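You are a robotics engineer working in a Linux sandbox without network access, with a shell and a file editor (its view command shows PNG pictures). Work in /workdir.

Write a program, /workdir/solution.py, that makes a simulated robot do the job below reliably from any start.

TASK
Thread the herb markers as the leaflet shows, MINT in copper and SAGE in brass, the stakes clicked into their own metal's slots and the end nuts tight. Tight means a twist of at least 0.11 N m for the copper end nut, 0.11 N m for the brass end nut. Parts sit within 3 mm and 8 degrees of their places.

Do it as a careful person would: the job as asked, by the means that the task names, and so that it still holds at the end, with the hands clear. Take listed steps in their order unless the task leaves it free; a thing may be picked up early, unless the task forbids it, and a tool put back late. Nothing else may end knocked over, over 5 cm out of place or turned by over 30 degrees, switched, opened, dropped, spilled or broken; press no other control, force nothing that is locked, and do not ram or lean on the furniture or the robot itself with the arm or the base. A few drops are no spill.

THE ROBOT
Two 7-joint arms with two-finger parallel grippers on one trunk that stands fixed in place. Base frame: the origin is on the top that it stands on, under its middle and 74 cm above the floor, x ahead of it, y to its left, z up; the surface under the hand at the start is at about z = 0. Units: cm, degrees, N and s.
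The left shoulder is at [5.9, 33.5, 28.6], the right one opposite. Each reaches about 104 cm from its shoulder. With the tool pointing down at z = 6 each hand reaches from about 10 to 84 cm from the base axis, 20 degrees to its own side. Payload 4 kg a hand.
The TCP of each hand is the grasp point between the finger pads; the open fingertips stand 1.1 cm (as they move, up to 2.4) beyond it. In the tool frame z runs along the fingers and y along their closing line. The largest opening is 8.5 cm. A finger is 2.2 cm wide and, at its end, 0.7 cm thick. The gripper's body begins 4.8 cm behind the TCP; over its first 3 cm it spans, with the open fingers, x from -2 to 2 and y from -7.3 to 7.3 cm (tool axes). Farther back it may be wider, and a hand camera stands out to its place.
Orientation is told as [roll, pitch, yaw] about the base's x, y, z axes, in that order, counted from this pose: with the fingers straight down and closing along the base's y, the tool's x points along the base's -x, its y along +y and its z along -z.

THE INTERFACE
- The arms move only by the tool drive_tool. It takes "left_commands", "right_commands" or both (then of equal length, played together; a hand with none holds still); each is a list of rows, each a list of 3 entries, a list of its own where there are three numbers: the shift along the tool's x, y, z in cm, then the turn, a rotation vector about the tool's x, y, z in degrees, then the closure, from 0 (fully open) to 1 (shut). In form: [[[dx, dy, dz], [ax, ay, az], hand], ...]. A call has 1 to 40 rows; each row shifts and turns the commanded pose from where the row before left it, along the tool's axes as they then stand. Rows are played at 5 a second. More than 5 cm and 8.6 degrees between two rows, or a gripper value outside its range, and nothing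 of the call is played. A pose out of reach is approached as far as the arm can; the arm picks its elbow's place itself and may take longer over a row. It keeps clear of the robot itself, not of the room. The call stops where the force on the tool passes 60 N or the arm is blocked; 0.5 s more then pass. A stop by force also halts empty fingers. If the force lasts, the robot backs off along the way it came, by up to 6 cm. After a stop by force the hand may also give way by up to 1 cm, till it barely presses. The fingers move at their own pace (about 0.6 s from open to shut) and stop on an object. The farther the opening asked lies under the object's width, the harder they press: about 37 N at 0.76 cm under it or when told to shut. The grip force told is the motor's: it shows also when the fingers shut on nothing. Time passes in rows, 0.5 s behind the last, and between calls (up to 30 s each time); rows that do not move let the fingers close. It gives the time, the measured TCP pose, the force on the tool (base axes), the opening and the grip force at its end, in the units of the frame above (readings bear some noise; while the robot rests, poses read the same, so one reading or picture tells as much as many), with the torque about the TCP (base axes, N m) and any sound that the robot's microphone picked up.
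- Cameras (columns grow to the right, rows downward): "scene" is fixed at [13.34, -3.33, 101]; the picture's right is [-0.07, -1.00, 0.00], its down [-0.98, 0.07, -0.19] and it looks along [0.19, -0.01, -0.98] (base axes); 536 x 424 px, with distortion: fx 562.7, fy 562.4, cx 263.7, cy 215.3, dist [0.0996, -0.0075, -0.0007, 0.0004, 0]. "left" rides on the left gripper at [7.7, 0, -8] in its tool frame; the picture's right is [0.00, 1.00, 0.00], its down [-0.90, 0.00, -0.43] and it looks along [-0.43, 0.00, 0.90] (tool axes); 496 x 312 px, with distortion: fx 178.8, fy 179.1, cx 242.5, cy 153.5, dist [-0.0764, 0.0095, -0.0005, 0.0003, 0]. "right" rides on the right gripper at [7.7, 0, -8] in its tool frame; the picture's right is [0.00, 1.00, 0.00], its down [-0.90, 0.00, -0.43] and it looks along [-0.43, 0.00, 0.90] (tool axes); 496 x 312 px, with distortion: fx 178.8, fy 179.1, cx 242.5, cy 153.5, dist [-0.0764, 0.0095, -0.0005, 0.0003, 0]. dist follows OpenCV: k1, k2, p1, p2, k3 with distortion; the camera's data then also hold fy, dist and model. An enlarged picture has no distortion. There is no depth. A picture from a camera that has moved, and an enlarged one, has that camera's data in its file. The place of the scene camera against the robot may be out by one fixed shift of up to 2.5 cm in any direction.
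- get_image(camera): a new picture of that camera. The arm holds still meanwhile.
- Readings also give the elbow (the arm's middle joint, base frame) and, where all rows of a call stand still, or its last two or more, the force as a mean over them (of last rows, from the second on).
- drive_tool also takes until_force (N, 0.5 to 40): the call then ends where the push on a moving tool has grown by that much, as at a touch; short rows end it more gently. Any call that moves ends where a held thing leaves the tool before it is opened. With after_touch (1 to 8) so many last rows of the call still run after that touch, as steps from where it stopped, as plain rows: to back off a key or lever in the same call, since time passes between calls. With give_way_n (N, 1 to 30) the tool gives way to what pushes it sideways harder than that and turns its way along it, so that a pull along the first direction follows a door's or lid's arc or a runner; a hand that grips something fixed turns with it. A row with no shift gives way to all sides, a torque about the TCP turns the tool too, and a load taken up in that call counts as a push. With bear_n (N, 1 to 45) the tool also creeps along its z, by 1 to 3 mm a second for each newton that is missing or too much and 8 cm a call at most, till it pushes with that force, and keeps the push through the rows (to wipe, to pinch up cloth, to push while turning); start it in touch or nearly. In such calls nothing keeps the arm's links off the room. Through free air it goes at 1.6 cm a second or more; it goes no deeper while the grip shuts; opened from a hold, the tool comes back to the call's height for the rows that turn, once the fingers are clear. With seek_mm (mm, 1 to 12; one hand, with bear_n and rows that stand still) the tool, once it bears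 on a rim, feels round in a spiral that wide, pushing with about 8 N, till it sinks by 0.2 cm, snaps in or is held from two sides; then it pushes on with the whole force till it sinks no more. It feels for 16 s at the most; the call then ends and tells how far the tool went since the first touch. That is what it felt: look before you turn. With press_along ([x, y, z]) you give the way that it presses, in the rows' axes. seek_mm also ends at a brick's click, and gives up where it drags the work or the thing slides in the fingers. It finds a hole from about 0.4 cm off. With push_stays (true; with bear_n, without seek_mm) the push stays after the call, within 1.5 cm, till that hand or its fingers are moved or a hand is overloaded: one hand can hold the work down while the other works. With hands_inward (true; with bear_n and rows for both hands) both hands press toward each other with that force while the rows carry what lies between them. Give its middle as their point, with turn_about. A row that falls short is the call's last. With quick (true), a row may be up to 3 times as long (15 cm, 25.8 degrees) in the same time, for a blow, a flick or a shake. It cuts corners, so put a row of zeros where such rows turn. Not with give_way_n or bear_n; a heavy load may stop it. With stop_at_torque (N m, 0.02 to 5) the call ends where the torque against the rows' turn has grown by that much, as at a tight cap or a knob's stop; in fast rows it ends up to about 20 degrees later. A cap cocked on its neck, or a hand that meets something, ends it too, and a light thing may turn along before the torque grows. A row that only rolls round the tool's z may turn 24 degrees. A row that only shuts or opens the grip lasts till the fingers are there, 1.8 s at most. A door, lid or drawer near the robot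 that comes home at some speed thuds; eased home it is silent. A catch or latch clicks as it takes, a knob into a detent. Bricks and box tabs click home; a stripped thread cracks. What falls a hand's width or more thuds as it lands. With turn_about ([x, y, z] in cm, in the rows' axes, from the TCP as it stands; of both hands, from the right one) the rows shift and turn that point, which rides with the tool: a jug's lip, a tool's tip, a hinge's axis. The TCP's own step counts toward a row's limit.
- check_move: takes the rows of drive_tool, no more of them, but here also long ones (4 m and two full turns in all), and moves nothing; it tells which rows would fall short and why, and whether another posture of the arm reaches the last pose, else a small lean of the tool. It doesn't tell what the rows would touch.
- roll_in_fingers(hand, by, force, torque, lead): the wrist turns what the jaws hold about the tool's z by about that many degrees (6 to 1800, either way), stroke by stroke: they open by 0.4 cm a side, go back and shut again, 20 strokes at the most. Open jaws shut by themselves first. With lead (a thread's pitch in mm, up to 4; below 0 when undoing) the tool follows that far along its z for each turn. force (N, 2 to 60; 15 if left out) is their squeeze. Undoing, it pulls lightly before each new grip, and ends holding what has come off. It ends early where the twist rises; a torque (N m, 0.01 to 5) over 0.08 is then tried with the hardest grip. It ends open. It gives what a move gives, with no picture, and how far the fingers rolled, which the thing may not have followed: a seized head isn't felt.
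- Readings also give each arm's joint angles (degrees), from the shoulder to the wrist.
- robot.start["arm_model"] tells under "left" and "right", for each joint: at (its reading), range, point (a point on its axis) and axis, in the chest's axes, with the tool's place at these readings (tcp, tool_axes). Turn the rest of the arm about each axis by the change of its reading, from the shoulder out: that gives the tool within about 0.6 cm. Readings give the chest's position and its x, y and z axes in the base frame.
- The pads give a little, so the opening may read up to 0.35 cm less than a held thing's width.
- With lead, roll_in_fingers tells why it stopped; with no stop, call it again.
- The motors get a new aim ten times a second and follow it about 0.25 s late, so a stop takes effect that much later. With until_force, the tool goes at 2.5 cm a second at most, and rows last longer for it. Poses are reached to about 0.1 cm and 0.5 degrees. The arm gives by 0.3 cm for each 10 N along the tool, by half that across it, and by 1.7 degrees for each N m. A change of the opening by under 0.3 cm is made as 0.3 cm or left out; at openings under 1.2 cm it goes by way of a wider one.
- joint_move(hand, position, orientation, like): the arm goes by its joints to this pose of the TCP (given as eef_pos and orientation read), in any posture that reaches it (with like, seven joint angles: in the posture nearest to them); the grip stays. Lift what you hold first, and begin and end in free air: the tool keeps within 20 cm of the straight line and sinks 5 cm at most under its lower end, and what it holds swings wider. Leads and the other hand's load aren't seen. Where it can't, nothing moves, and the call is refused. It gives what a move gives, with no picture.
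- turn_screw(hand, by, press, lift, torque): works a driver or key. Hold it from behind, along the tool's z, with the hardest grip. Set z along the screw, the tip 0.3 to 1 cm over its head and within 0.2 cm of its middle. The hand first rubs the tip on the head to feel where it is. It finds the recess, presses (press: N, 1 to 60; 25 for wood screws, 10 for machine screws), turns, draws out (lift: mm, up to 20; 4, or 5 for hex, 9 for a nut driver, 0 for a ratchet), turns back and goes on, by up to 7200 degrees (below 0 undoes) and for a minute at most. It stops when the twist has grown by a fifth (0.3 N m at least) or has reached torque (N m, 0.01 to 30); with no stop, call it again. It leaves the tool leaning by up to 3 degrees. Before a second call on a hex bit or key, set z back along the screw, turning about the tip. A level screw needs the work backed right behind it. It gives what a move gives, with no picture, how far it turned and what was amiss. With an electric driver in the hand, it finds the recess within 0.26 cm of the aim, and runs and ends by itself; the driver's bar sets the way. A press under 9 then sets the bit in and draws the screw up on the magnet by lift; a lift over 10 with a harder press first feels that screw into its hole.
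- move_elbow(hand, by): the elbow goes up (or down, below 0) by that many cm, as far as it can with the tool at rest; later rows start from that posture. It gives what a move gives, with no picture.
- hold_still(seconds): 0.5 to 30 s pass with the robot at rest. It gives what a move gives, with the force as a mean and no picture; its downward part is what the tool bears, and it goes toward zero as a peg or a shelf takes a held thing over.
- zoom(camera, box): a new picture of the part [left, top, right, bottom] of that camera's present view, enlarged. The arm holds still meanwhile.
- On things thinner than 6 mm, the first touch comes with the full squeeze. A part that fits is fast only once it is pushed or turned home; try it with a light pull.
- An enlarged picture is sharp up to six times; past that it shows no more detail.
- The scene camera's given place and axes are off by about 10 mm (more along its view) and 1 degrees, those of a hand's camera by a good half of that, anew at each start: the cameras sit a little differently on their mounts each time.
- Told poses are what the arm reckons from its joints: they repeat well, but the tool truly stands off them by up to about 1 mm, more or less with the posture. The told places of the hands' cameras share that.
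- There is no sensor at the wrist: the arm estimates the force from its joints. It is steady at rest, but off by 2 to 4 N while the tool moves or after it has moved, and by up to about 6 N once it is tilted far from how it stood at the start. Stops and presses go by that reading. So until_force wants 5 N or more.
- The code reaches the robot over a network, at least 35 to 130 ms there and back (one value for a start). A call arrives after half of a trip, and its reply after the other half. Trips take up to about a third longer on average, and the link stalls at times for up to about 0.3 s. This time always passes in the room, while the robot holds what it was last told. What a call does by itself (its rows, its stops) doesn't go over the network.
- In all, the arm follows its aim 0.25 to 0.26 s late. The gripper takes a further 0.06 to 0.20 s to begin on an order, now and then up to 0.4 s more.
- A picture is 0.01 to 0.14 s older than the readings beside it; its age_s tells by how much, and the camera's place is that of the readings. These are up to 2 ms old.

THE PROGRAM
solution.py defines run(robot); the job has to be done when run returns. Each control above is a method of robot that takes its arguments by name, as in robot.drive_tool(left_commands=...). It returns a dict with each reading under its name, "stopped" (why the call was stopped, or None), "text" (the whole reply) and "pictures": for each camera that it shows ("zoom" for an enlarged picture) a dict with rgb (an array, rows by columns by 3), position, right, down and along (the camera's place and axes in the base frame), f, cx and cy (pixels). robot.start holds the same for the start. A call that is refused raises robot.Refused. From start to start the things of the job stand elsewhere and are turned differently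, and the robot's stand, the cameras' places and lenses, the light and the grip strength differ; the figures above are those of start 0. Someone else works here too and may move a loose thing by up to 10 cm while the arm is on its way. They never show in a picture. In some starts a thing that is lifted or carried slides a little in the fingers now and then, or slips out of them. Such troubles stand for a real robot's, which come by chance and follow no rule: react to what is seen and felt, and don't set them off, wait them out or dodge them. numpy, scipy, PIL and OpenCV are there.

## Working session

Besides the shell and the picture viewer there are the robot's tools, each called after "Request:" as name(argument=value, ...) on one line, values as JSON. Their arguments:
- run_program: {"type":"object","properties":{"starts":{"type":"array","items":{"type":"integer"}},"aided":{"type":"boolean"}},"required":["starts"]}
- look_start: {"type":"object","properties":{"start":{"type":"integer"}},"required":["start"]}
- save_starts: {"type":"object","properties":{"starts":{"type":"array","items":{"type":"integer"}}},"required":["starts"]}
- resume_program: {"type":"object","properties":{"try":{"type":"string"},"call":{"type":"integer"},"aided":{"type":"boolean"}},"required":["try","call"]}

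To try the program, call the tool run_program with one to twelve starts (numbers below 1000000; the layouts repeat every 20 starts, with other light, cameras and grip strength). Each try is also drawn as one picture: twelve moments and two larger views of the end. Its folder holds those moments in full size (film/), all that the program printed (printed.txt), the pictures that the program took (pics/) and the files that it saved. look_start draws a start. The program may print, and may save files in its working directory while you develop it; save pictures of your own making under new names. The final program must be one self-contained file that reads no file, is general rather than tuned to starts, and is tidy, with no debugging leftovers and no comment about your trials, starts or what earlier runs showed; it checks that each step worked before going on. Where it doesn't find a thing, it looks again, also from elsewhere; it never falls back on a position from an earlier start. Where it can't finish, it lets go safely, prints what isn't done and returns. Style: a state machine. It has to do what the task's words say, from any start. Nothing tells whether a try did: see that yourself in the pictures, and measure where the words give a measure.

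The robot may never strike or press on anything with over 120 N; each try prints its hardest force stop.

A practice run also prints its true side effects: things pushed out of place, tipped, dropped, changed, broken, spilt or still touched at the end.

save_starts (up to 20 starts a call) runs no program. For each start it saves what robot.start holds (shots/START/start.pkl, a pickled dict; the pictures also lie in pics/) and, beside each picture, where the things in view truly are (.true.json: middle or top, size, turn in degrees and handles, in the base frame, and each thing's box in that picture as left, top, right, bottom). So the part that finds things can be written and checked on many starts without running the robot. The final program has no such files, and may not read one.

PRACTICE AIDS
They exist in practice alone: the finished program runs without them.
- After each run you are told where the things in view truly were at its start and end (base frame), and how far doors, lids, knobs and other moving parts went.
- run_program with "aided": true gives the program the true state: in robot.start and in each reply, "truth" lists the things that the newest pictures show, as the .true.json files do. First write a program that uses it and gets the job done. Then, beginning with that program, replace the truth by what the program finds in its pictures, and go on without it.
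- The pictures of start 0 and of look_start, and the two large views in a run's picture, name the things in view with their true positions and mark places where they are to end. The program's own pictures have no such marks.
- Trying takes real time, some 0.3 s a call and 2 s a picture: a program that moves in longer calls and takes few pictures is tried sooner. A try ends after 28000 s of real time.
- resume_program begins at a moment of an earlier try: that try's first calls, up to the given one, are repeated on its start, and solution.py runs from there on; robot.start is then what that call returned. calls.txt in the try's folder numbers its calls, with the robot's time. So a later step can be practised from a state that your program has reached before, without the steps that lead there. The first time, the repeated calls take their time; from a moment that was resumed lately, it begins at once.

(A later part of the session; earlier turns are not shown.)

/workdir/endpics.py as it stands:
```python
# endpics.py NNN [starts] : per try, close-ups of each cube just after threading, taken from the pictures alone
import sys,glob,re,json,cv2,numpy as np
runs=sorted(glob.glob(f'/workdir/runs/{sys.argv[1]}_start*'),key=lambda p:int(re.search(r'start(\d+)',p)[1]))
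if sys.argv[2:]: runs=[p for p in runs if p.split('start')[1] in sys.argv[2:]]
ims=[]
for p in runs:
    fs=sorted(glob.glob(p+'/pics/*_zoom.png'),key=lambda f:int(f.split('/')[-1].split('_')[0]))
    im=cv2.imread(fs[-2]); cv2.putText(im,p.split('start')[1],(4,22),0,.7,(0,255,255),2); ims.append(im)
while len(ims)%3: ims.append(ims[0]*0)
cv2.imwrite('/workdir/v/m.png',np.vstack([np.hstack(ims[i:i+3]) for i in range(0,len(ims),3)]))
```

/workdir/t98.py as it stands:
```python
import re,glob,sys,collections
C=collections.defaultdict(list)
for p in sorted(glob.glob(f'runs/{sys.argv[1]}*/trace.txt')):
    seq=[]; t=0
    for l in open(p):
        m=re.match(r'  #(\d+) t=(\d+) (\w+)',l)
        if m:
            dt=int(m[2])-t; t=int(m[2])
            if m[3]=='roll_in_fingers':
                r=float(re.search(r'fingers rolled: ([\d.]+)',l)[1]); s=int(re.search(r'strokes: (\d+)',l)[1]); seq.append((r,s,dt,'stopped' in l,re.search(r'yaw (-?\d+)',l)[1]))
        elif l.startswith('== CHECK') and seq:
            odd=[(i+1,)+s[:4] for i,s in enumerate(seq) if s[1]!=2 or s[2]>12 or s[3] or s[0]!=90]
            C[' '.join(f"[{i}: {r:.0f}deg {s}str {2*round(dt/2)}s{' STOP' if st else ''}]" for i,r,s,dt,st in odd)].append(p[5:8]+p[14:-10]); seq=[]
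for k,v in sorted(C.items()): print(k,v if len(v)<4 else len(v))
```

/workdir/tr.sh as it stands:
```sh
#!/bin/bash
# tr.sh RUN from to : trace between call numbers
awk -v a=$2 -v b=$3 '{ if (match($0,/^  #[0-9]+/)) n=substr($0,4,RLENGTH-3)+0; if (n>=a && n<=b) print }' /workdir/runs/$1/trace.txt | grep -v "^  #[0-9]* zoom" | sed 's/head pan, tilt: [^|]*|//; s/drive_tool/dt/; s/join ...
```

Request:
run_program(starts=[70,71,72,73,74,75,76,77,78])

```text
start 70: the program ran to its end; ended at 1507 s after 620 calls; force stops 0; side effects: none; picture: runs/038_start70/film.png
truly, at the start (base frame, cm): threading jig middle [29.6, -1.0, 3.7], turned -173.0 degrees; round glass bead middle [33.2, -40.9, 1.4], turned -5.0 degrees; teal letter bead middle [40.2, 23.4, 1.7], turned -27.0 degrees; pink letter bead middle [42.1, 15.4, 1.3], turned -51.0 degrees; yellow letter bead middle [28.2, 27.8, 1.7], turned 160.0 degrees; red letter bead middle [26.2, 9.9, 1.7], turned 128.0 degrees; round glass bead middle [34.1, -19.3, 0.6], turned -139.0 degrees; blue letter bead middle [24.6, 22.3, 1.7], turned 169.0 degrees; green letter bead middle [24.1, 27.0, 1.7], turned 86.0 degrees; orange letter bead middle [20.9, 17.4, 0.9], turned 88.0 degrees; purple letter bead middle [21.5, 13.4, 0.9], turned -2.0 degrees; copper marker stake middle [31.7, -25.4, 2.8], turned -85.0 degrees; copper end nut middle [45.3, -24.2, 0.9], turned 16.0 degrees; brass marker stake middle [32.1, -30.9, 2.8], turned -85.0 degrees; brass end nut middle [26.7, -22.6, 1.7], turned 83.0 degrees; leaflet middle [54.8, 5.5, 13.3], turned -92.0 degrees
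truly, at the end (base frame, cm): threading jig middle [29.6, -1.0, 3.7], turned -174.0 degrees; round glass bead middle [25.1, -1.5, 9.2], turned 53.0 degrees; teal letter bead middle [34.2, -0.6, 10.7], turned -87.0 degrees; pink letter bead middle [34.2, -0.6, 12.5], turned -87.0 degrees; yellow letter bead middle [34.1, -0.6, 14.3], turned -176.0 degrees; red letter bead middle [34.2, -0.6, 16.1], turned -175.0 degrees; round glass bead middle [34.1, -0.6, 9.2], turned -127.0 degrees; blue letter bead middle [25.1, -1.6, 10.7], turned -84.0 degrees; green letter bead middle [25.2, -1.5, 12.5], turned 96.0 degrees; orange letter bead middle [25.2, -1.6, 14.3], turned 95.0 degrees; purple letter bead middle [25.2, -1.6, 16.1], turned 5.0 degrees; copper marker stake middle [34.1, -0.6, 9.5], turned 6.0 degrees; copper end nut middle [34.1, -0.6, 17.9], turned -169.0 degrees; brass marker stake middle [25.1, -1.5, 9.5], turned 6.0 degrees; brass end nut middle [25.1, -1.5, 17.9], turned -89.0 degrees; purple cloth middle [46.7, 43.4, 1.6], its own corners [[43.3, 54.6, 0.1], [37.9, 41.1, 1.3], [44.1, 27.6, 2.2], [57.8, 45.7, 0.1]], 37% lying open
SET_DOWN: it has slipped out of the fingers

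start 71: the program ran to its end; ended at 1572 s after 701 calls; force stops 0; side effects: none; picture: runs/038_start71/film.png
truly, at the start (base frame, cm): threading jig middle [31.7, 0.6, 3.7], turned -14.0 degrees; round glass bead middle [31.4, -31.2, 0.6], turned 17.0 degrees; teal letter bead middle [31.5, 34.9, 1.7], turned 130.0 degrees; pink letter bead middle [23.6, 29.8, 1.7], turned 144.0 degrees; yellow letter bead middle [41.2, 30.2, 1.7], turned -11.0 degrees; red letter bead middle [32.1, 41.1, 0.9], turned -9.0 degrees; round glass bead middle [20.0, -10.1, 0.9], turned -86.0 degrees; blue letter bead middle [21.6, 39.6, 0.9], turned 94.0 degrees; green letter bead middle [24.2, 36.5, 1.7], turned 15.0 degrees; orange letter bead middle [29.1, 24.3, 1.7], turned -123.0 degrees; purple letter bead middle [25.4, 20.0, 1.7], turned 132.0 degrees; copper marker stake middle [32.5, -12.9, 2.8], turned -89.0 degrees; copper end nut middle [23.3, -26.0, 1.7], turned 150.0 degrees; brass marker stake middle [32.6, -18.4, 2.8], turned -89.0 degrees; brass end nut middle [38.7, -27.1, 1.7], turned 177.0 degrees; leaflet middle [56.2, 6.7, 13.3], turned -87.0 degrees
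truly, at the end (base frame, cm): threading jig middle [31.2, 0.2, 3.7], turned -19.0 degrees; round glass bead middle [26.9, 1.6, 9.2], turned 98.0 degrees; teal letter bead middle [26.9, 1.6, 10.7], turned 71.0 degrees; pink letter bead middle [27.0, 1.6, 12.5], turned 162.0 degrees; yellow letter bead middle [27.0, 1.6, 14.3], turned -18.0 degrees; red letter bead middle [27.0, 1.6, 16.1], turned 161.0 degrees; round glass bead middle [35.5, -1.3, 9.2], turned -16.0 degrees; blue letter bead middle [35.4, -1.3, 10.7], turned -22.0 degrees; green letter bead middle [35.5, -1.4, 12.5], turned -19.0 degrees; orange letter bead middle [35.5, -1.3, 14.3], turned -109.0 degrees; purple letter bead middle [35.5, -1.4, 16.1], turned 163.0 degrees; copper marker stake middle [26.9, 1.6, 9.5], turned -19.0 degrees; copper end nut middle [26.9, 1.6, 17.9], turned 8.0 degrees; brass marker stake middle [35.4, -1.3, 9.5], turned -22.0 degrees; brass end nut middle [35.4, -1.3, 17.9], turned 66.0 degrees; teal t-shirt middle [38.0, -43.7, 3.2], its own corners (two of the hem, then the upper outer ends) [[38.5, -51.6, 0.1], [37.6, -44.4, 0.1], [47.8, -38.7, 0.1], [30.3, -49.2, 0.1]], the middle of its top edge [40.2, -35.3, 0.5], 20% lying open

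start 72: the program ran to its end; ended at 1411 s after 600 calls; force stops 0; side effects: none; picture: runs/038_start72/film.png
truly, at the start (base frame, cm): threading jig middle [31.1, 8.4, 3.7], turned 1.0 degrees; round glass bead middle [37.2, -31.2, 0.6], turned 62.0 degrees; teal letter bead middle [36.7, 31.7, 1.7], turned -177.0 degrees; pink letter bead middle [26.6, 15.8, 0.9], turned -178.0 degrees; yellow letter bead middle [42.3, 20.2, 0.9], turned -156.0 degrees; red letter bead middle [22.0, 30.6, 1.4], turned -59.0 degrees; round glass bead middle [23.1, -25.7, 1.4], turned -91.0 degrees; blue letter bead middle [31.6, 35.7, 1.7], turned -165.0 degrees; green letter bead middle [24.0, 24.7, 1.7], turned 126.0 degrees; orange letter bead middle [41.9, 29.8, 1.3], turned -54.0 degrees; purple letter bead middle [21.8, 17.5, 0.9], turned -10.0 degrees; copper marker stake middle [33.0, -13.5, 2.8], turned -90.0 degrees; copper end nut middle [30.0, -31.3, 0.9], turned 55.0 degrees; brass marker stake middle [33.0, -19.0, 2.8], turned -90.0 degrees; brass end nut middle [43.2, -23.9, 1.7], turned 166.0 degrees; leaflet middle [55.3, 14.0, 13.3], turned -90.0 degrees
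truly, at the end (base frame, cm): threading jig middle [31.1, 8.3, 3.7], turned 1.0 degrees; round glass bead middle [35.7, 8.3, 9.2], turned 136.0 degrees; teal letter bead middle [26.6, 8.1, 10.7], turned 179.0 degrees; pink letter bead middle [26.7, 8.2, 12.5], turned 179.0 degrees; yellow letter bead middle [26.7, 8.1, 14.3], turned 179.0 degrees; red letter bead middle [26.7, 8.1, 16.1], turned -3.0 degrees; round glass bead middle [26.7, 8.1, 9.2], turned -120.0 degrees; blue letter bead middle [35.7, 8.4, 10.7], turned -178.0 degrees; green letter bead middle [35.7, 8.3, 12.5], turned -178.0 degrees; orange letter bead middle [35.7, 8.3, 14.3], turned -87.0 degrees; purple letter bead middle [35.6, 8.3, 16.1], turned 93.0 degrees; copper marker stake middle [26.6, 8.2, 9.5], turned 0.0 degrees; copper end nut middle [26.6, 8.2, 17.9], turned 175.0 degrees; brass marker stake middle [35.6, 8.4, 9.5], turned 1.0 degrees; brass end nut middle [35.6, 8.4, 17.9], turned 41.0 degrees; teal t-shirt middle [38.0, -43.7, 3.2], its own corners (two of the hem, then the upper outer ends) [[38.4, -51.6, 0.1], [37.6, -44.4, 0.1], [47.8, -38.8, 0.1], [30.3, -49.2, 0.1]], the middle of its top edge [40.2, -35.3, 0.5], 20% lying open

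start 73: the program ran to its end; ended at 1443 s after 607 calls; force stops 0; side effects: none; picture: runs/038_start73/film.png
truly, at the start (base frame, cm): threading jig middle [27.2, 0.0, 3.7], turned -170.0 degrees; round glass bead middle [45.2, -29.4, 0.6], turned -97.0 degrees; teal letter bead middle [42.1, 12.8, 0.9], turned -32.0 degrees; pink letter bead middle [29.2, 33.4, 1.7], turned -17.0 degrees; yellow letter bead middle [33.8, 37.2, 0.9], turned 163.0 degrees; red letter bead middle [29.8, 17.1, 1.7], turned 126.0 degrees; round glass bead middle [31.1, -36.5, 0.6], turned 76.0 degrees; blue letter bead middle [24.3, 12.5, 1.7], turned 157.0 degrees; green letter bead middle [42.1, 25.6, 0.9], turned -99.0 degrees; orange letter bead middle [30.4, 27.0, 1.7], turned -115.0 degrees; purple letter bead middle [25.2, 16.4, 1.7], turned 65.0 degrees; copper marker stake middle [31.7, -18.0, 2.8], turned -90.0 degrees; copper end nut middle [37.5, -30.0, 1.7], turned -46.0 degrees; brass marker stake middle [31.7, -23.5, 2.8], turned -90.0 degrees; brass end nut middle [30.0, -29.0, 1.7], turned -155.0 degrees; leaflet middle [56.9, 1.3, 13.3], turned -90.0 degrees
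truly, at the end (base frame, cm): threading jig middle [27.2, -0.1, 3.7], turned -170.0 degrees; round glass bead middle [22.8, -0.8, 9.2], turned -51.0 degrees; teal letter bead middle [31.7, 0.7, 10.7], turned -81.0 degrees; pink letter bead middle [31.7, 0.8, 12.5], turned 10.0 degrees; yellow letter bead middle [31.6, 0.8, 14.3], turned -80.0 degrees; red letter bead middle [31.6, 0.8, 16.1], turned 101.0 degrees; round glass bead middle [31.6, 0.7, 9.2], turned 165.0 degrees; blue letter bead middle [22.8, -0.9, 10.7], turned -170.0 degrees; green letter bead middle [22.8, -0.9, 12.5], turned -80.0 degrees; orange letter bead middle [22.8, -0.9, 14.3], turned -169.0 degrees; purple letter bead middle [22.9, -0.9, 16.1], turned 101.0 degrees; copper marker stake middle [31.6, 0.7, 9.5], turned 11.0 degrees; copper end nut middle [31.6, 0.7, 17.9], turned 169.0 degrees; brass marker stake middle [22.8, -0.9, 9.5], turned 10.0 degrees; brass end nut middle [22.8, -0.9, 17.9], turned 62.0 degrees; teal t-shirt middle [38.0, -48.7, 3.2], its own corners (two of the hem, then the upper outer ends) [[38.5, -56.6, 0.1], [37.6, -49.4, 0.1], [47.8, -43.7, 0.1], [30.3, -54.2, 0.1]], the middle of its top edge [40.2, -40.3, 0.5], 20% lying open

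start 74: the program ran to its end; ended at 1628 s after 682 calls; force stops 0; side effects: none; picture: runs/038_start74/film.png
truly, at the start (base frame, cm): threading jig middle [28.6, 4.0, 3.7], turned -147.0 degrees; round glass bead middle [38.5, -28.8, 1.4], turned 37.0 degrees; teal letter bead middle [33.7, 18.5, 1.7], turned -17.0 degrees; pink letter bead middle [32.7, 36.0, 1.7], turned -78.0 degrees; yellow letter bead middle [22.7, 16.3, 0.9], turned -39.0 degrees; red letter bead middle [38.6, 31.8, 1.7], turned -161.0 degrees; round glass bead middle [20.3, -12.1, 0.9], turned 94.0 degrees; blue letter bead middle [25.8, 41.8, 0.9], turned -146.0 degrees; green letter bead middle [32.0, 31.4, 1.7], turned 16.0 degrees; orange letter bead middle [20.4, 28.1, 0.9], turned 89.0 degrees; purple letter bead middle [27.4, 16.1, 0.9], turned -105.0 degrees; copper marker stake middle [32.4, -12.9, 2.8], turned -90.0 degrees; copper end nut middle [43.1, -13.5, 1.7], turned 59.0 degrees; brass marker stake middle [32.4, -18.4, 2.8], turned -90.0 degrees; brass end nut middle [27.2, -24.8, 1.7], turned 148.0 degrees; purple cloth middle [46.8, 53.3, 1.6], its own corners [[43.3, 64.5, 0.1], [37.9, 51.1, 1.3], [44.1, 37.6, 2.2], [57.8, 55.7, 0.1]], 37% lying open
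truly, at the end (base frame, cm): threading jig middle [28.6, 3.9, 3.7], turned -147.0 degrees; round glass bead middle [32.3, 6.4, 9.2], turned 14.0 degrees; teal letter bead middle [32.4, 6.4, 10.7], turned -57.0 degrees; pink letter bead middle [32.4, 6.4, 12.5], turned -147.0 degrees; yellow letter bead middle [32.4, 6.4, 14.3], turned -56.0 degrees; red letter bead middle [32.5, 6.4, 16.1], turned 124.0 degrees; round glass bead middle [24.8, 1.4, 9.2], turned 130.0 degrees; blue letter bead middle [24.9, 1.4, 10.7], turned -147.0 degrees; green letter bead middle [24.8, 1.4, 12.5], turned -56.0 degrees; orange letter bead middle [24.8, 1.4, 14.3], turned -146.0 degrees; purple letter bead middle [24.9, 1.4, 16.1], turned -55.0 degrees; copper marker stake middle [32.4, 6.4, 9.5], turned 34.0 degrees; copper end nut middle [32.4, 6.4, 17.9], turned -143.0 degrees; brass marker stake middle [24.8, 1.5, 9.5], turned 33.0 degrees; brass end nut middle [24.8, 1.5, 17.9], turned -5.0 degrees; teal t-shirt middle [38.0, -43.7, 3.2], its own corners (two of the hem, then the upper outer ends) [[38.4, -51.6, 0.1], [37.6, -44.4, 0.1], [47.8, -38.8, 0.1], [30.3, -49.2, 0.1]], the middle of its top edge [40.2, -35.3, 0.5], 20% lying open

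start 75: the program ran to its end; ended at 1444 s after 624 calls; force stops 0; side effects: none; picture: runs/038_start75/film.png
truly, at the start (base frame, cm): threading jig middle [34.2, -8.0, 3.7], turned 39.0 degrees; round glass bead middle [36.5, -35.8, 1.4], turned -95.0 degrees; teal letter bead middle [27.8, 14.3, 1.7], turned -161.0 degrees; pink letter bead middle [28.1, 28.8, 1.7], turned 5.0 degrees; yellow letter bead middle [24.1, 8.7, 1.7], turned -53.0 degrees; red letter bead middle [28.9, 4.8, 0.9], turned 155.0 degrees; round glass bead middle [26.9, -36.0, 1.4], turned -153.0 degrees; blue letter bead middle [28.3, 22.1, 1.7], turned -151.0 degrees; green letter bead middle [34.9, 24.5, 1.7], turned 152.0 degrees; orange letter bead middle [32.8, 12.6, 1.7], turned -66.0 degrees; purple letter bead middle [20.7, 20.9, 0.9], turned 78.0 degrees; copper marker stake middle [32.5, -24.1, 2.8], turned -91.0 degrees; copper end nut middle [45.4, -28.5, 0.9], turned -40.0 degrees; brass marker stake middle [32.4, -29.6, 2.8], turned -91.0 degrees; brass end nut middle [42.9, -37.2, 1.7], turned 116.0 degrees; green bead board middle [32.3, -30.6, 1.3], turned -91.0 degrees
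truly, at the end (base frame, cm): threading jig middle [34.3, -8.1, 3.7], turned 39.0 degrees; round glass bead middle [30.7, -10.9, 9.2], turned -91.0 degrees; teal letter bead middle [30.7, -10.9, 10.7], turned -141.0 degrees; pink letter bead middle [30.7, -10.9, 12.5], turned -51.0 degrees; yellow letter bead middle [30.7, -10.9, 14.3], turned -50.0 degrees; red letter bead middle [30.7, -10.9, 16.1], turned 131.0 degrees; round glass bead middle [37.8, -5.3, 9.2], turned -179.0 degrees; blue letter bead middle [37.8, -5.3, 10.7], turned -142.0 degrees; green letter bead middle [37.7, -5.3, 12.5], turned 128.0 degrees; orange letter bead middle [37.8, -5.2, 14.3], turned -52.0 degrees; purple letter bead middle [37.7, -5.3, 16.1], turned -52.0 degrees; copper marker stake middle [30.8, -10.9, 9.5], turned 39.0 degrees; copper end nut middle [30.8, -10.9, 17.9], turned 149.0 degrees; brass marker stake middle [37.7, -5.3, 9.5], turned 39.0 degrees; brass end nut middle [37.7, -5.3, 17.9], turned 26.0 degrees; purple cloth middle [46.7, 43.4, 1.6], its own corners [[43.3, 54.6, 0.1], [37.9, 41.1, 1.3], [44.1, 27.6, 2.2], [57.8, 45.7, 0.1]], 37% lying open
INSERT: the blade did not find the slot

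start 76: the program ran to its end; ended at 2017 s after 856 calls; force stops 0; side effects: none; picture: runs/038_start76/film.png
truly, at the start (base frame, cm): threading jig middle [23.8, 2.9, 3.7], turned 172.0 degrees; teal letter bead middle [11.7, 16.2, 0.9], turned 129.0 degrees; pink letter bead middle [24.8, 14.3, 0.9], turned -44.0 degrees; yellow letter bead middle [13.1, 20.1, 1.7], turned -21.0 degrees; red letter bead middle [16.7, 21.3, 1.7], turned -59.0 degrees; round glass bead middle [31.0, -21.5, 1.4], turned 74.0 degrees; blue letter bead middle [13.3, 30.7, 1.7], turned 38.0 degrees; green letter bead middle [13.4, 34.5, 1.7], turned -34.0 degrees; orange letter bead middle [22.1, 37.5, 1.7], turned -111.0 degrees; purple letter bead middle [11.5, 26.1, 0.9], turned -120.0 degrees; copper marker stake middle [22.7, -12.9, 2.8], turned -88.0 degrees; copper end nut middle [32.8, -26.7, 1.7], turned 31.0 degrees; brass marker stake middle [22.9, -18.4, 2.8], turned -88.0 degrees; brass end nut middle [9.7, -5.8, 0.8], turned -164.0 degrees; leaflet middle [47.3, 2.1, 13.3], turned -90.0 degrees; grey letter bead middle [27.4, 20.7, 1.7], turned -80.0 degrees
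truly, at the end (base frame, cm): threading jig middle [23.8, 2.9, 3.7], turned 172.0 degrees; round glass bead middle [28.3, 2.3, 9.2], turned 72.0 degrees; teal letter bead middle [28.3, 2.3, 10.7], turned -97.0 degrees; pink letter bead middle [28.3, 2.3, 12.5], turned 172.0 degrees; yellow letter bead middle [28.3, 2.3, 14.3], turned -98.0 degrees; red letter bead middle [28.3, 2.2, 16.1], turned -98.0 degrees; round glass bead middle [19.4, 3.5, 9.2], turned 57.0 degrees; blue letter bead middle [19.3, 3.5, 10.7], turned 83.0 degrees; green letter bead middle [19.4, 3.4, 12.5], turned -8.0 degrees; orange letter bead middle [19.4, 3.4, 14.3], turned 83.0 degrees; purple letter bead middle [19.4, 3.4, 16.1], turned 172.0 degrees; copper marker stake middle [28.2, 2.3, 9.5], turned -7.0 degrees; copper end nut middle [28.2, 2.3, 17.9], turned -95.0 degrees; brass marker stake middle [19.3, 3.5, 9.5], turned -8.0 degrees; brass end nut middle [19.3, 3.5, 17.9], turned -4.0 degrees; teal t-shirt middle [28.0, -43.7, 3.2], its own corners (two of the hem, then the upper outer ends) [[28.4, -51.6, 0.1], [27.6, -44.4, 0.1], [37.8, -38.8, 0.1], [20.3, -49.2, 0.1]], the middle of its top edge [30.2, -35.3, 0.5], 20% lying open
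PICK_PART: the glass bead is not where it was
SET_DOWN: it has slipped out of the fingers
PICK_PART: it has slipped out of the fingers
SET_DOWN: it has slipped out of the fingers

start 77: the program ran to its end; ended at 1424 s after 601 calls; force stops 0; side effects: none; picture: runs/038_start77/film.png
truly, at the start (base frame, cm): threading jig middle [38.5, -3.4, 3.7], turned 64.0 degrees; round glass bead middle [27.2, -34.6, 1.4], turned -30.0 degrees; teal letter bead middle [47.2, 17.4, 0.9], turned 4.0 degrees; pink letter bead middle [36.8, 13.5, 1.7], turned -147.0 degrees; yellow letter bead middle [31.2, 32.9, 1.7], turned -114.0 degrees; red letter bead middle [45.8, 11.1, 0.9], turned 64.0 degrees; round glass bead middle [44.0, -33.8, 1.4], turned 122.0 degrees; blue letter bead middle [33.1, 21.6, 1.7], turned -172.0 degrees; green letter bead middle [39.6, 32.3, 1.7], turned 153.0 degrees; orange letter bead middle [25.4, 16.7, 0.9], turned -67.0 degrees; purple letter bead middle [25.7, 33.7, 0.9], turned 163.0 degrees; copper marker stake middle [38.0, -18.5, 2.8], turned -90.0 degrees; copper end nut middle [49.6, -36.4, 0.9], turned -168.0 degrees; brass marker stake middle [38.0, -24.0, 2.8], turned -90.0 degrees; brass end nut middle [42.4, -27.7, 1.7], turned -35.0 degrees; teal t-shirt middle [43.0, -48.7, 3.2], its own corners (two of the hem, then the upper outer ends) [[43.5, -56.6, 0.1], [42.6, -49.4, 0.1], [52.8, -43.7, 0.1], [35.3, -54.2, 0.1]], the middle of its top edge [45.2, -40.3, 0.5], 20% lying open
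truly, at the end (base frame, cm): threading jig middle [38.6, -3.5, 3.7], turned 64.0 degrees; round glass bead middle [36.7, -7.5, 9.2], turned -44.0 degrees; teal letter bead middle [36.7, -7.5, 10.7], turned -25.0 degrees; pink letter bead middle [36.7, -7.6, 12.5], turned -116.0 degrees; yellow letter bead middle [36.7, -7.6, 14.3], turned -115.0 degrees; red letter bead middle [36.7, -7.6, 16.1], turned 66.0 degrees; round glass bead middle [40.7, 0.6, 9.2], turned 131.0 degrees; blue letter bead middle [40.6, 0.6, 10.7], turned 153.0 degrees; green letter bead middle [40.7, 0.5, 12.5], turned 154.0 degrees; orange letter bead middle [40.7, 0.5, 14.3], turned 65.0 degrees; purple letter bead middle [40.7, 0.6, 16.1], turned -25.0 degrees; copper marker stake middle [36.6, -7.5, 9.5], turned 64.0 degrees; copper end nut middle [36.6, -7.5, 17.9], turned -104.0 degrees; brass marker stake middle [40.6, 0.6, 9.5], turned 64.0 degrees; brass end nut middle [40.6, 0.6, 17.9], turned 54.0 degrees; teal t-shirt middle [43.0, -48.7, 3.2], its own corners (two of the hem, then the upper outer ends) [[43.5, -56.6, 0.1], [42.6, -49.4, 0.1], [52.8, -43.7, 0.1], [35.3, -54.2, 0.1]], the middle of its top edge [45.2, -40.3, 0.5], 20% lying open
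SET_DOWN: it has slipped out of the fingers

start 78: the program ran to its end; ended at 1319 s after 574 calls; force stops 0; side effects: none; picture: runs/038_start78/film.png
truly, at the start (base frame, cm): threading jig middle [27.0, 5.0, 3.7], turned 168.0 degrees; round glass bead middle [21.3, -12.6, 0.9], turned 89.0 degrees; teal letter bead middle [32.3, 18.8, 1.7], turned 90.0 degrees; pink letter bead middle [31.7, 31.7, 1.7], turned -119.0 degrees; yellow letter bead middle [42.1, 25.8, 0.9], turned 19.0 degrees; red letter bead middle [24.4, 21.6, 1.7], turned 31.0 degrees; round glass bead middle [22.7, -27.4, 1.4], turned 91.0 degrees; blue letter bead middle [27.3, 38.8, 1.7], turned -57.0 degrees; green letter bead middle [40.6, 22.0, 1.7], turned 86.0 degrees; orange letter bead middle [24.6, 16.2, 0.9], turned 167.0 degrees; purple letter bead middle [40.8, 31.5, 1.7], turned 85.0 degrees; copper marker stake middle [33.8, -13.8, 2.8], turned -97.0 degrees; copper end nut middle [32.1, -27.7, 1.7], turned -143.0 degrees; brass marker stake middle [33.1, -19.3, 2.8], turned -97.0 degrees; brass end nut middle [38.3, -24.5, 1.7], turned 3.0 degrees; grey letter bead middle [37.4, 20.7, 1.7], turned -80.0 degrees
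truly, at the end (base frame, cm): threading jig middle [27.1, 5.0, 3.7], turned 168.0 degrees; round glass bead middle [31.5, 4.1, 9.2], turned 153.0 degrees; teal letter bead middle [31.5, 4.1, 10.7], turned 78.0 degrees; pink letter bead middle [31.5, 4.1, 12.5], turned 168.0 degrees; yellow letter bead middle [31.4, 4.1, 14.3], turned -12.0 degrees; red letter bead middle [31.5, 4.1, 16.1], turned 79.0 degrees; round glass bead middle [22.6, 5.9, 9.2], turned 61.0 degrees; blue letter bead middle [22.7, 6.0, 10.7], turned 168.0 degrees; green letter bead middle [22.7, 6.0, 12.5], turned 79.0 degrees; orange letter bead middle [22.7, 5.9, 14.3], turned 169.0 degrees; purple letter bead middle [22.7, 5.9, 16.1], turned -12.0 degrees; copper marker stake middle [31.5, 4.1, 9.5], turned -11.0 degrees; copper end nut middle [31.5, 4.1, 17.9], turned -95.0 degrees; brass marker stake middle [22.7, 5.9, 9.5], turned -12.0 degrees; brass end nut middle [22.7, 5.9, 17.9], turned 133.0 degrees; teal t-shirt middle [38.0, -43.7, 3.2], its own corners (two of the hem, then the upper outer ends) [[38.5, -51.6, 0.1], [37.6, -44.4, 0.1], [47.8, -38.7, 0.1], [30.3, -49.2, 0.1]], the middle of its top edge [40.2, -35.3, 0.5], 20% lying open
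```

```bash
cd /workdir && python3 summ.py 038 | sed -E 's/ on_axisNone@[0-9]+//g' | cut -c1-330; python3 t96.py 038 | tail -12; python3 t98.py 038 | tail -20; python3 endpics.py 038
```

```text
038_start70: |CuSt |BrSt |gl |gl unrec@159 search@164 |E |T slid@230(THRE [0.09, 0.02, 0.27] 0.7) |G |N slid@278(THRE [0.11, 0.03, -0.21] 3.3) |A set_down@306
   <#309 1] heard: thud | stopped (right hand): the held thing left the tool; the commanded pose is now the measured one>
   [SET_DOWN@306: it has slipped out of the fingers] search@309 set_down@331 slid@331(SET_ [0.16, 0.01, 0.2] 0.4) |I |S |M |CuNut |BrNut slid@530(THRE [0.02, 0.03, 0.34] 0.9) set_down@534 |
   peak MB 607 cpu 227
038_start71: |CuSt |BrSt |gl |gl set_down@164 |E set_down@209 set_down@227 |T seek[-0.48,0.1,0.07] square@290 |G set_down@314 |N set_down@357 |A |I |S |M set_down@484 set_down@502 |CuNut set_down@546 |BrNut |
   peak MB 608 cpu 228
038_start72: |CuSt swung@59[-0.07, 0.18, 0.33] |BrSt |gl |gl |E |T |G |N set_down@281 |A seek[0.28,0.13,-4.35] |I |S |M set_down@411 |CuNut |BrNut |
   peak MB 607 cpu 229
038_start73: |CuSt |BrSt |gl |gl |E |T seek[-0.16,0.41,-7.72] |G set_down@245 set_down@263 |N unrec@298 search@303 |A |I set_down@374 |S |M |CuNut |BrNut |
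   peak MB 607 cpu 206
038_start74: |CuSt |BrSt |gl unrec@128 search@133 |gl unrec@169 search@175 set_down@195 |E set_down@241 set_down@259 |T |G |N |A unrec@373 search@378 set_down@400 set_down@419 |I |S |M |CuNut |BrNut |
   peak MB 607 cpu 249
038_start75: |CuSt seek[-0.01,0.05,-0.26]
   [INSERT@59: the blade did not find the slot] swung@80[-0.23, -0.19, 0.41] |BrSt |gl |gl |E |T |G |N |A |I |S set_down@370 set_down@390 |M set_down@434 |CuNut |BrNut |
   peak MB 607 cpu 196
038_start76: |CuSt |BrSt |gl set_down@142 |gl
   [PICK_PART@179: the glass bead is not where it was] search@182 |E set_down@223 |T set_down@268 |G set_down@313 |N set_down@360
   <#361 2] stopped (right hand): the held thing left the tool; the commanded pose is now the measured one>
   [SET_DOWN@360: it has slipped out of the fingers] search@361 set_down@377 slid@401(THRE [0.01, -0.02, 0.37] 1.6) |A set_down@427 |I set_down@471 |S set_down@518 |M set_down@564 |CuNut |BrNut
   <#690 6] stopped in row 4 (left hand): the held thing left the tool; the commanded pose is now the measured one>
   [PICK_PART@679: it has slipped out of the fingers] search@692 set_down@710 set_down@729
   <#730 2] heard: thud | stopped (left hand): the held thing left the tool; the commanded pose is now the measured one>
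   [SET_DOWN@729: it has slipped out of the fingers] search@730 set_down@747 set_down@766 |
   peak MB 608 cpu 408
038_start77: |CuSt |BrSt |gl |gl |E |T |G |N |A set_down@303 |I |S set_down@376
   <#377 3] stopped (left hand): the held thing left the tool; the commanded pose is now the measured one>
   [SET_DOWN@376: it has slipped out of the fingers] search@377 set_down@391 |M |CuNut |BrNut |
   peak MB 607 cpu 208
038_start78: |CuSt |BrSt |gl set_down@136 |gl set_down@180 |E |T |G |N |A |I |S |M |CuNut |BrNut |
   peak MB 607 cpu 202
   excess [0.  0.  0.2 1.2 1.7]
   top [24.5 24.7 24.8 24.8 24.9]
   legs [1.  1.  1.3 2.  2. ]
   secs [10. 11. 12. 12. 12.]
SET_DOWN 038_start76 377 41 [[35, 20, 10], [34, 22, 13], [33, -17, 44], [47, -31, 10]]
SET_DOWN 038_start76 710 33 [[9, -11, 10], [29, -4, 37], [32, 14, 10]]
SET_DOWN 038_start72 281 19 [[27, 16, 10], [34, 10, 26], [31, 4, 22], [35, -6, 10]]
SET_DOWN 038_start76 766 16 [[32, 13, 10], [32, 13, 18], [37, -7, 27], [38, -25, 16], [40, -31, 9]]
SET_DOWN 038_start74 419 11 [[41, 14, 10], [47, 3, 22], [44, -1, 15], [46, -23, 9]]
THREAD 038_start70 452 9 [[45, -24, 10], [46, -24, 22], [34, -1, 23]]
SET_DOWN 038_start72 411 8 [[22, 30, 10], [22, 7, 23], [23, -6, 10]]
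THREAD 038_start76 161 7 [[40, -28, 10], [34, -29, 10], [28, 2, 25], [28, 2, 23]]
[21: 41deg 2str 14s STOP] ['03876']
[21: 42deg 2str 14s STOP] ['03873']
[21: 42deg 2str 16s STOP] ['03873']
[21: 63deg 3str 12s STOP] ['03871']
[21: 63deg 3str 14s STOP] ['03874', '03877', '03878']
[21: 63deg 3str 16s STOP] ['03871']
[21: 72deg 3str 16s STOP] ['03876']
[22: 12deg 2str 12s STOP] ['03877']
[22: 22deg 2str 12s STOP] ['03875', '03875']
[22: 2deg 2str 12s STOP] 5
[24: 78deg 2str 16s STOP] ['03870']
```

View /workdir/v/m.png

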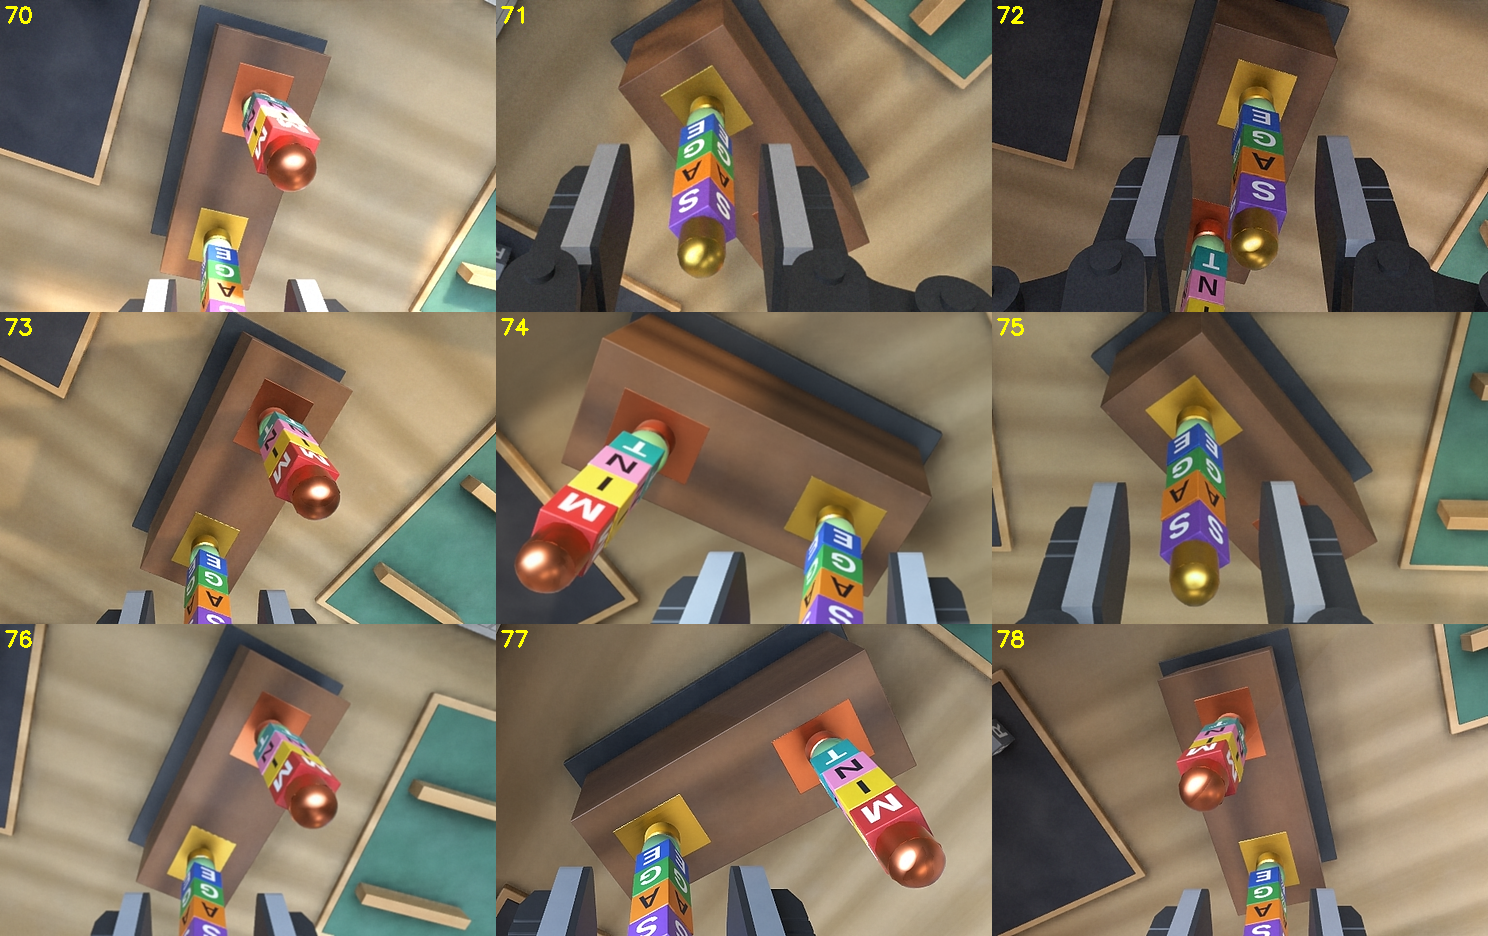

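```bash
cd /workdir && ./tr.sh 038_start71 258 312 230
```

```text
  #258 t=569 dt right  -> [36.05 -0.57 13.32] z[ 0.  0. -1.] yaw 166 gap 3.04 F[ 2.7  0.2 -0.9] 
  #259 t=570 dt right  -> [36.04 -0.56 24.35] z[ 0.  0. -1.] yaw 166 gap 3.04 F[0.8 1.3 1.6] 
== CHECK after #259 t=570 : E bead on the brass stake
  #260 t=572 dt right  -> [42.01 -1.92 24.27] z[-0.  0. -1.] yaw 166 gap 3.04 F[ 0.8  1.2 -0.6] 
    track_jig: moved 0.028563616879092535 share 0.90 [31.74  0.54  7.4 ] z[ 0. -0.  1.] head 165.8
    on_axis: share 0.72 letter 0.93 off [-0.01  0.01  0.09 -0.08 -0.46 -0.28] 
== NEXT_STEP after #262 t=572 : T bead on the copper stake
== FIND_PART after #262 t=572 : T bead on the copper stake
  #263 t=576 jm right  -> [ 39.97 -39.98  31.95] z[-0. -0. -1.] yaw 60 gap 3.04 F[ 2.3  0.  -2.6] 
  #264 t=580 jm left  -> [27.89 27.95 14.27] z[ 0.  0. -1.] yaw 180 gap 3.25 F[ 2.9 -0.8  1.6] 
  #266 t=582 dt left  -> [27.95 41.93 14.29] z[ 0. -0. -1.] yaw -180 gap 3.25 F[ 2.4 -2.5  1.3] 
    recognise: [31.54 34.94  1.7 ] floors [0.8] -> T bead [31.57 34.96  1.55] z[0. 0. 1.] head 38.3 level True 
== FIND_PART after #267 t=582 : T bead on the copper stake
== PICK_PART after #267 t=582 : T bead on the copper stake
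    plan_grasp: left cost 1.5 tool z[-0.05  0.07 -1.  ] y[-0.78 -0.62  0.  ] opening 3.4 held [0.   0.   2.21] z[-0.09  0.   -1.  ]
  #268 t=583 dt left  -> [27.94 41.9  14.31] z[-0.  0. -1.] yaw -180 gap 3.25 F[ 2.1 -2.   1.4] 
  #269 t=585 jm left  -> [32.03 34.36  9.82] z[-0.05  0.07 -1.  ] yaw 128 gap 3.25 F[-0.1  1.   0.6] 
    follow: share 0.82 moved [-0.03 -0.05  0.01] 2.3 
  #271 t=586 dt left  -> [31.8  34.59  6.22] z[-0.06  0.06 -1.  ] yaw 130 gap 3.25 F[0.  0.7 0.4] 
  #272 t=588 dt left {'until_force': 6.0} -> [31.67 34.75  3.87] z[-0.06  0.07 -1.  ] yaw 130 gap 3.25 F[ 0.  -0.8  2. ] 
  #273 t=589 dt left  -> [31.67 34.75  3.86] z[-0.06  0.07 -1.  ] yaw 130 gap 1.78 F[-0.2 -0.8  1.9] 
    in_fingers: agree 0.80 held [-0.02  0.01  2.21] z[-0.09  0.   -1.  ] change [-0.02  0.01  0.  ] 0.0 
  #275 t=591 dt left  -> [31.6  34.74 10.89] z[-0.06  0.07 -1.  ] yaw 130 gap 1.78 F[ 0.9 -1.9  0. ] 
== THREAD after #275 t=591 : T bead on the copper stake
  #276 t=594 jm left  -> [27.43  1.35 24.94] z[ 0.02  0.09 -1.  ] yaw 77 gap 1.78 F[ 2.  -0.3 -0.3] 
  #277 t=595 jm left  -> [27.37  1.44 23.88] z[ 0.02  0.09 -1.  ] yaw 77 gap 1.78 F[0.7 0.5 2.3] 
    track_jig: moved 0.15218382305218642 share 0.84 [31.81  0.49  7.4 ] z[ 0. -0.  1.] head 166.3
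    in_fingers: agree 0.82 held [-0.03  0.01  2.21] z[-0.09  0.   -1.  ] change [-0.01  0.   -0.  ] 0.0 
  #280 t=596 dt left  -> [27.35  1.4  22.04] z[ 0.02  0.09 -1.  ] yaw 77 gap 1.78 F[ 1.7 -1.   1.9] 
    foot go [ 0.06 -0.06 11.54] off aim [-0.04  0.06 -0.06] 0.23
  #281 t=597 dt left  -> [27.43  1.28 21.43] z[ 0.02  0.08 -1.  ] yaw 77 gap 1.78 F[ 0.1 -0.4  2.2] 
    foot go [-0.06  0.05 10.93] off aim [-0.01  0.01 -0.03] 0.34
  #282 t=599 dt left {'until_force': 6.0} -> [27.39  1.28 20.75] z[ 0.02  0.08 -1.  ] yaw 77 gap 1.78 F[-0.2 -0.1  2.4] stopped in row 6 (left hand): the force on the tool changed by as much as was asked
    foot feel [-0.02  0.06 10.25] off aim [0. 0. 0.] 0.0
  #283 t=601 dt left {'bear_n': 8, 'press_along': [0.09, 0.01, 1.0]} -> [27.39  1.28 20.72] z[ 0.02  0.09 -1.  ] yaw 77 gap 1.78 F[-2.2  2.4  9.7] 
  #284 t=620 dt left {'bear_n': 8, 'press_along': [0.09, 0.0, 1.0], 'seek_mm': 4} -> [26.91  1.39 12.99] z[ 0.03  0.08 -1.  ] yaw 76 gap 1.78 F[ 1.1 -1.  -0.1] the left tool went since the first touch: [-0.48, 0.1, 0.07] | stopped
  #285 t=621 dt left {'until_force': 6.0} -> [26.91  1.39 13.39] z[ 0.03  0.08 -1.  ] yaw 76 gap 1.78 F[ 1.5 -1.3 -0.5] 
    foot feel [0.45 0.08 2.89] off aim [0.   0.   0.05] 0.14
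  #286 t=622 dt left  -> [26.92  1.38 13.4 ] z[ 0.03  0.08 -1.  ] yaw 76 gap 3.04 F[ 1.8 -1.7 -0.7] 
  #287 t=624 dt left  -> [26.93  1.36 24.39] z[ 0.03  0.08 -1.  ] yaw 76 gap 3.04 F[ 0.   0.4 -0.9] 
== CHECK after #287 t=624 : T bead on the copper stake
  #288 t=625 dt left  -> [25.48 -4.49 23.79] z[ 0.03  0.08 -1.  ] yaw 76 gap 3.04 F[ 0.8 -0.8  1.4] 
    track_jig: moved 1.3511375483975854 share 0.79 [31.21  0.18  7.4 ] z[ 0. -0.  1.] head 161.6
    on_axis: share 0.80 letter 0.95 off [-0.05  0.06  0.02 -0.41 -0.02  4.89] 
== SQUARE after #290 t=625 : T bead on the copper stake
  #291 t=627 dt left  -> [25.48 -4.46 23.83] z[ 0.03  0.08 -1.  ] yaw 76 gap 3.43 F[ 0.2 -0.5  1.1] 
  #292 t=629 jm left  -> [26.91  1.61 24.3 ] z[ 0.  0. -1.] yaw 77 gap 3.43 F[-0.8 -2.1 -0.1] 
    track_jig: moved 0.03691589127359985 share 0.82 [31.24  0.19  7.4 ] z[ 0. -0.  1.] head 161.7
  #294 t=634 dt left {'until_force': 6.0} -> [26.91  1.58 13.3 ] z[ 0.    0.01 -1.  ] yaw 76 gap 3.43 F[ 1.8 -1.5  1.1] 
  #295 t=636 dt left  -> [26.91  1.62 13.3 ] z[-0. -0. -1.] yaw 76 gap 1.78 F[ 1.5 -1.4  0.9] 
  #296 t=636 dt left  -> [26.89  1.61 13.3 ] z[-0. -0. -1.] yaw 72 gap 1.78 F[ 1.2 -0.8  0.6] 
  #297 t=637 dt left  -> [26.89  1.61 13.29] z[-0. -0. -1.] yaw 72 gap 3.04 F[ 1.3 -0.6  0.7] 
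  #298 t=639 dt left  -> [26.97  1.64 24.25] z[-0. -0. -1.] yaw 72 gap 3.04 F[ 0.2 -0.4  0.6] 
== CHECK after #298 t=639 : T bead on the copper stake
  #299 t=640 dt left  -> [25.12 -4.15 24.22] z[-0.  0. -1.] yaw 72 gap 3.04 F[0.9 0.5 0.8] 
    track_jig: moved 0.03010583645127049 share 0.80 [31.23  0.17  7.4 ] z[ 0. -0.  1.] head 161.7
    on_axis: share 0.83 letter 0.94 off [ 0.08  0.01  0.06 -0.32  0.08  0.42] 
== NEXT_STEP after #301 t=640 : G bead on the brass stake
== FIND_PART after #301 t=640 : G bead on the brass stake
  #302 t=642 jm left  -> [26.2  -0.86 25.19] z[-0.01 -0.04 -1.  ] yaw 86 gap 3.04 F[ 0.5 -2.7  0.4] 
  #303 t=645 jm left  -> [24.01 29.63 14.77] z[-0.26 -0.   -0.97] yaw -180 gap 3.04 F[ 0.8 -2.5  0.1] 
  #305 t=647 dt left  -> [24.   43.59 14.75] z[-0.26 -0.   -0.97] yaw -180 gap 3.04 F[-0.7 -1.1  0.2] 
    recognise: [24.25 36.57  1.7 ] floors [0.8] -> G bead [24.3  36.5   1.61] z[0. 0. 1.] head 15.2 level True 
== FIND_PART after #306 t=647 : G bead on the brass stake
== PICK_PART after #306 t=647 : G bead on the brass stake
    plan_grasp: left cost 4.8 tool z[-0.33 -0.09 -0.94] y[ 0.26 -0.97 -0.  ] opening 3.4 held [0.   0.   2.21] z[-0.34  0.   -0.94]
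  #307 t=650 dt left  -> [24.01 43.55 14.77] z[-0.26 -0.   -0.97] yaw 180 gap 3.43 F[-0.5 -1.2  0.3] 
  #308 t=651 jm left  -> [26.95 37.21  9.4 ] z[-0.33 -0.09 -0.94] yaw -165 gap 3.43 F[0.6 1.  2. ] 
    follow: share 0.85 moved [-0.01  0.02  0.01] 0.3 
  #310 t=652 dt left  -> [25.82 36.93  6.08] z[-0.33 -0.09 -0.94] yaw -165 gap 3.43 F[1.9 1.  1.1] 
  #311 t=654 dt left {'until_force': 6.0} -> [25.   36.7   3.75] z[-0.33 -0.09 -0.94] yaw -165 gap 3.43 F[0.5 0.8 1.4] 
  #312 t=655 dt left  -> [24.99 36.7   3.74] z[-0.33 -0.09 -0.94] yaw -165 gap 1.78 F[0.3 0.8 1.5] 
```

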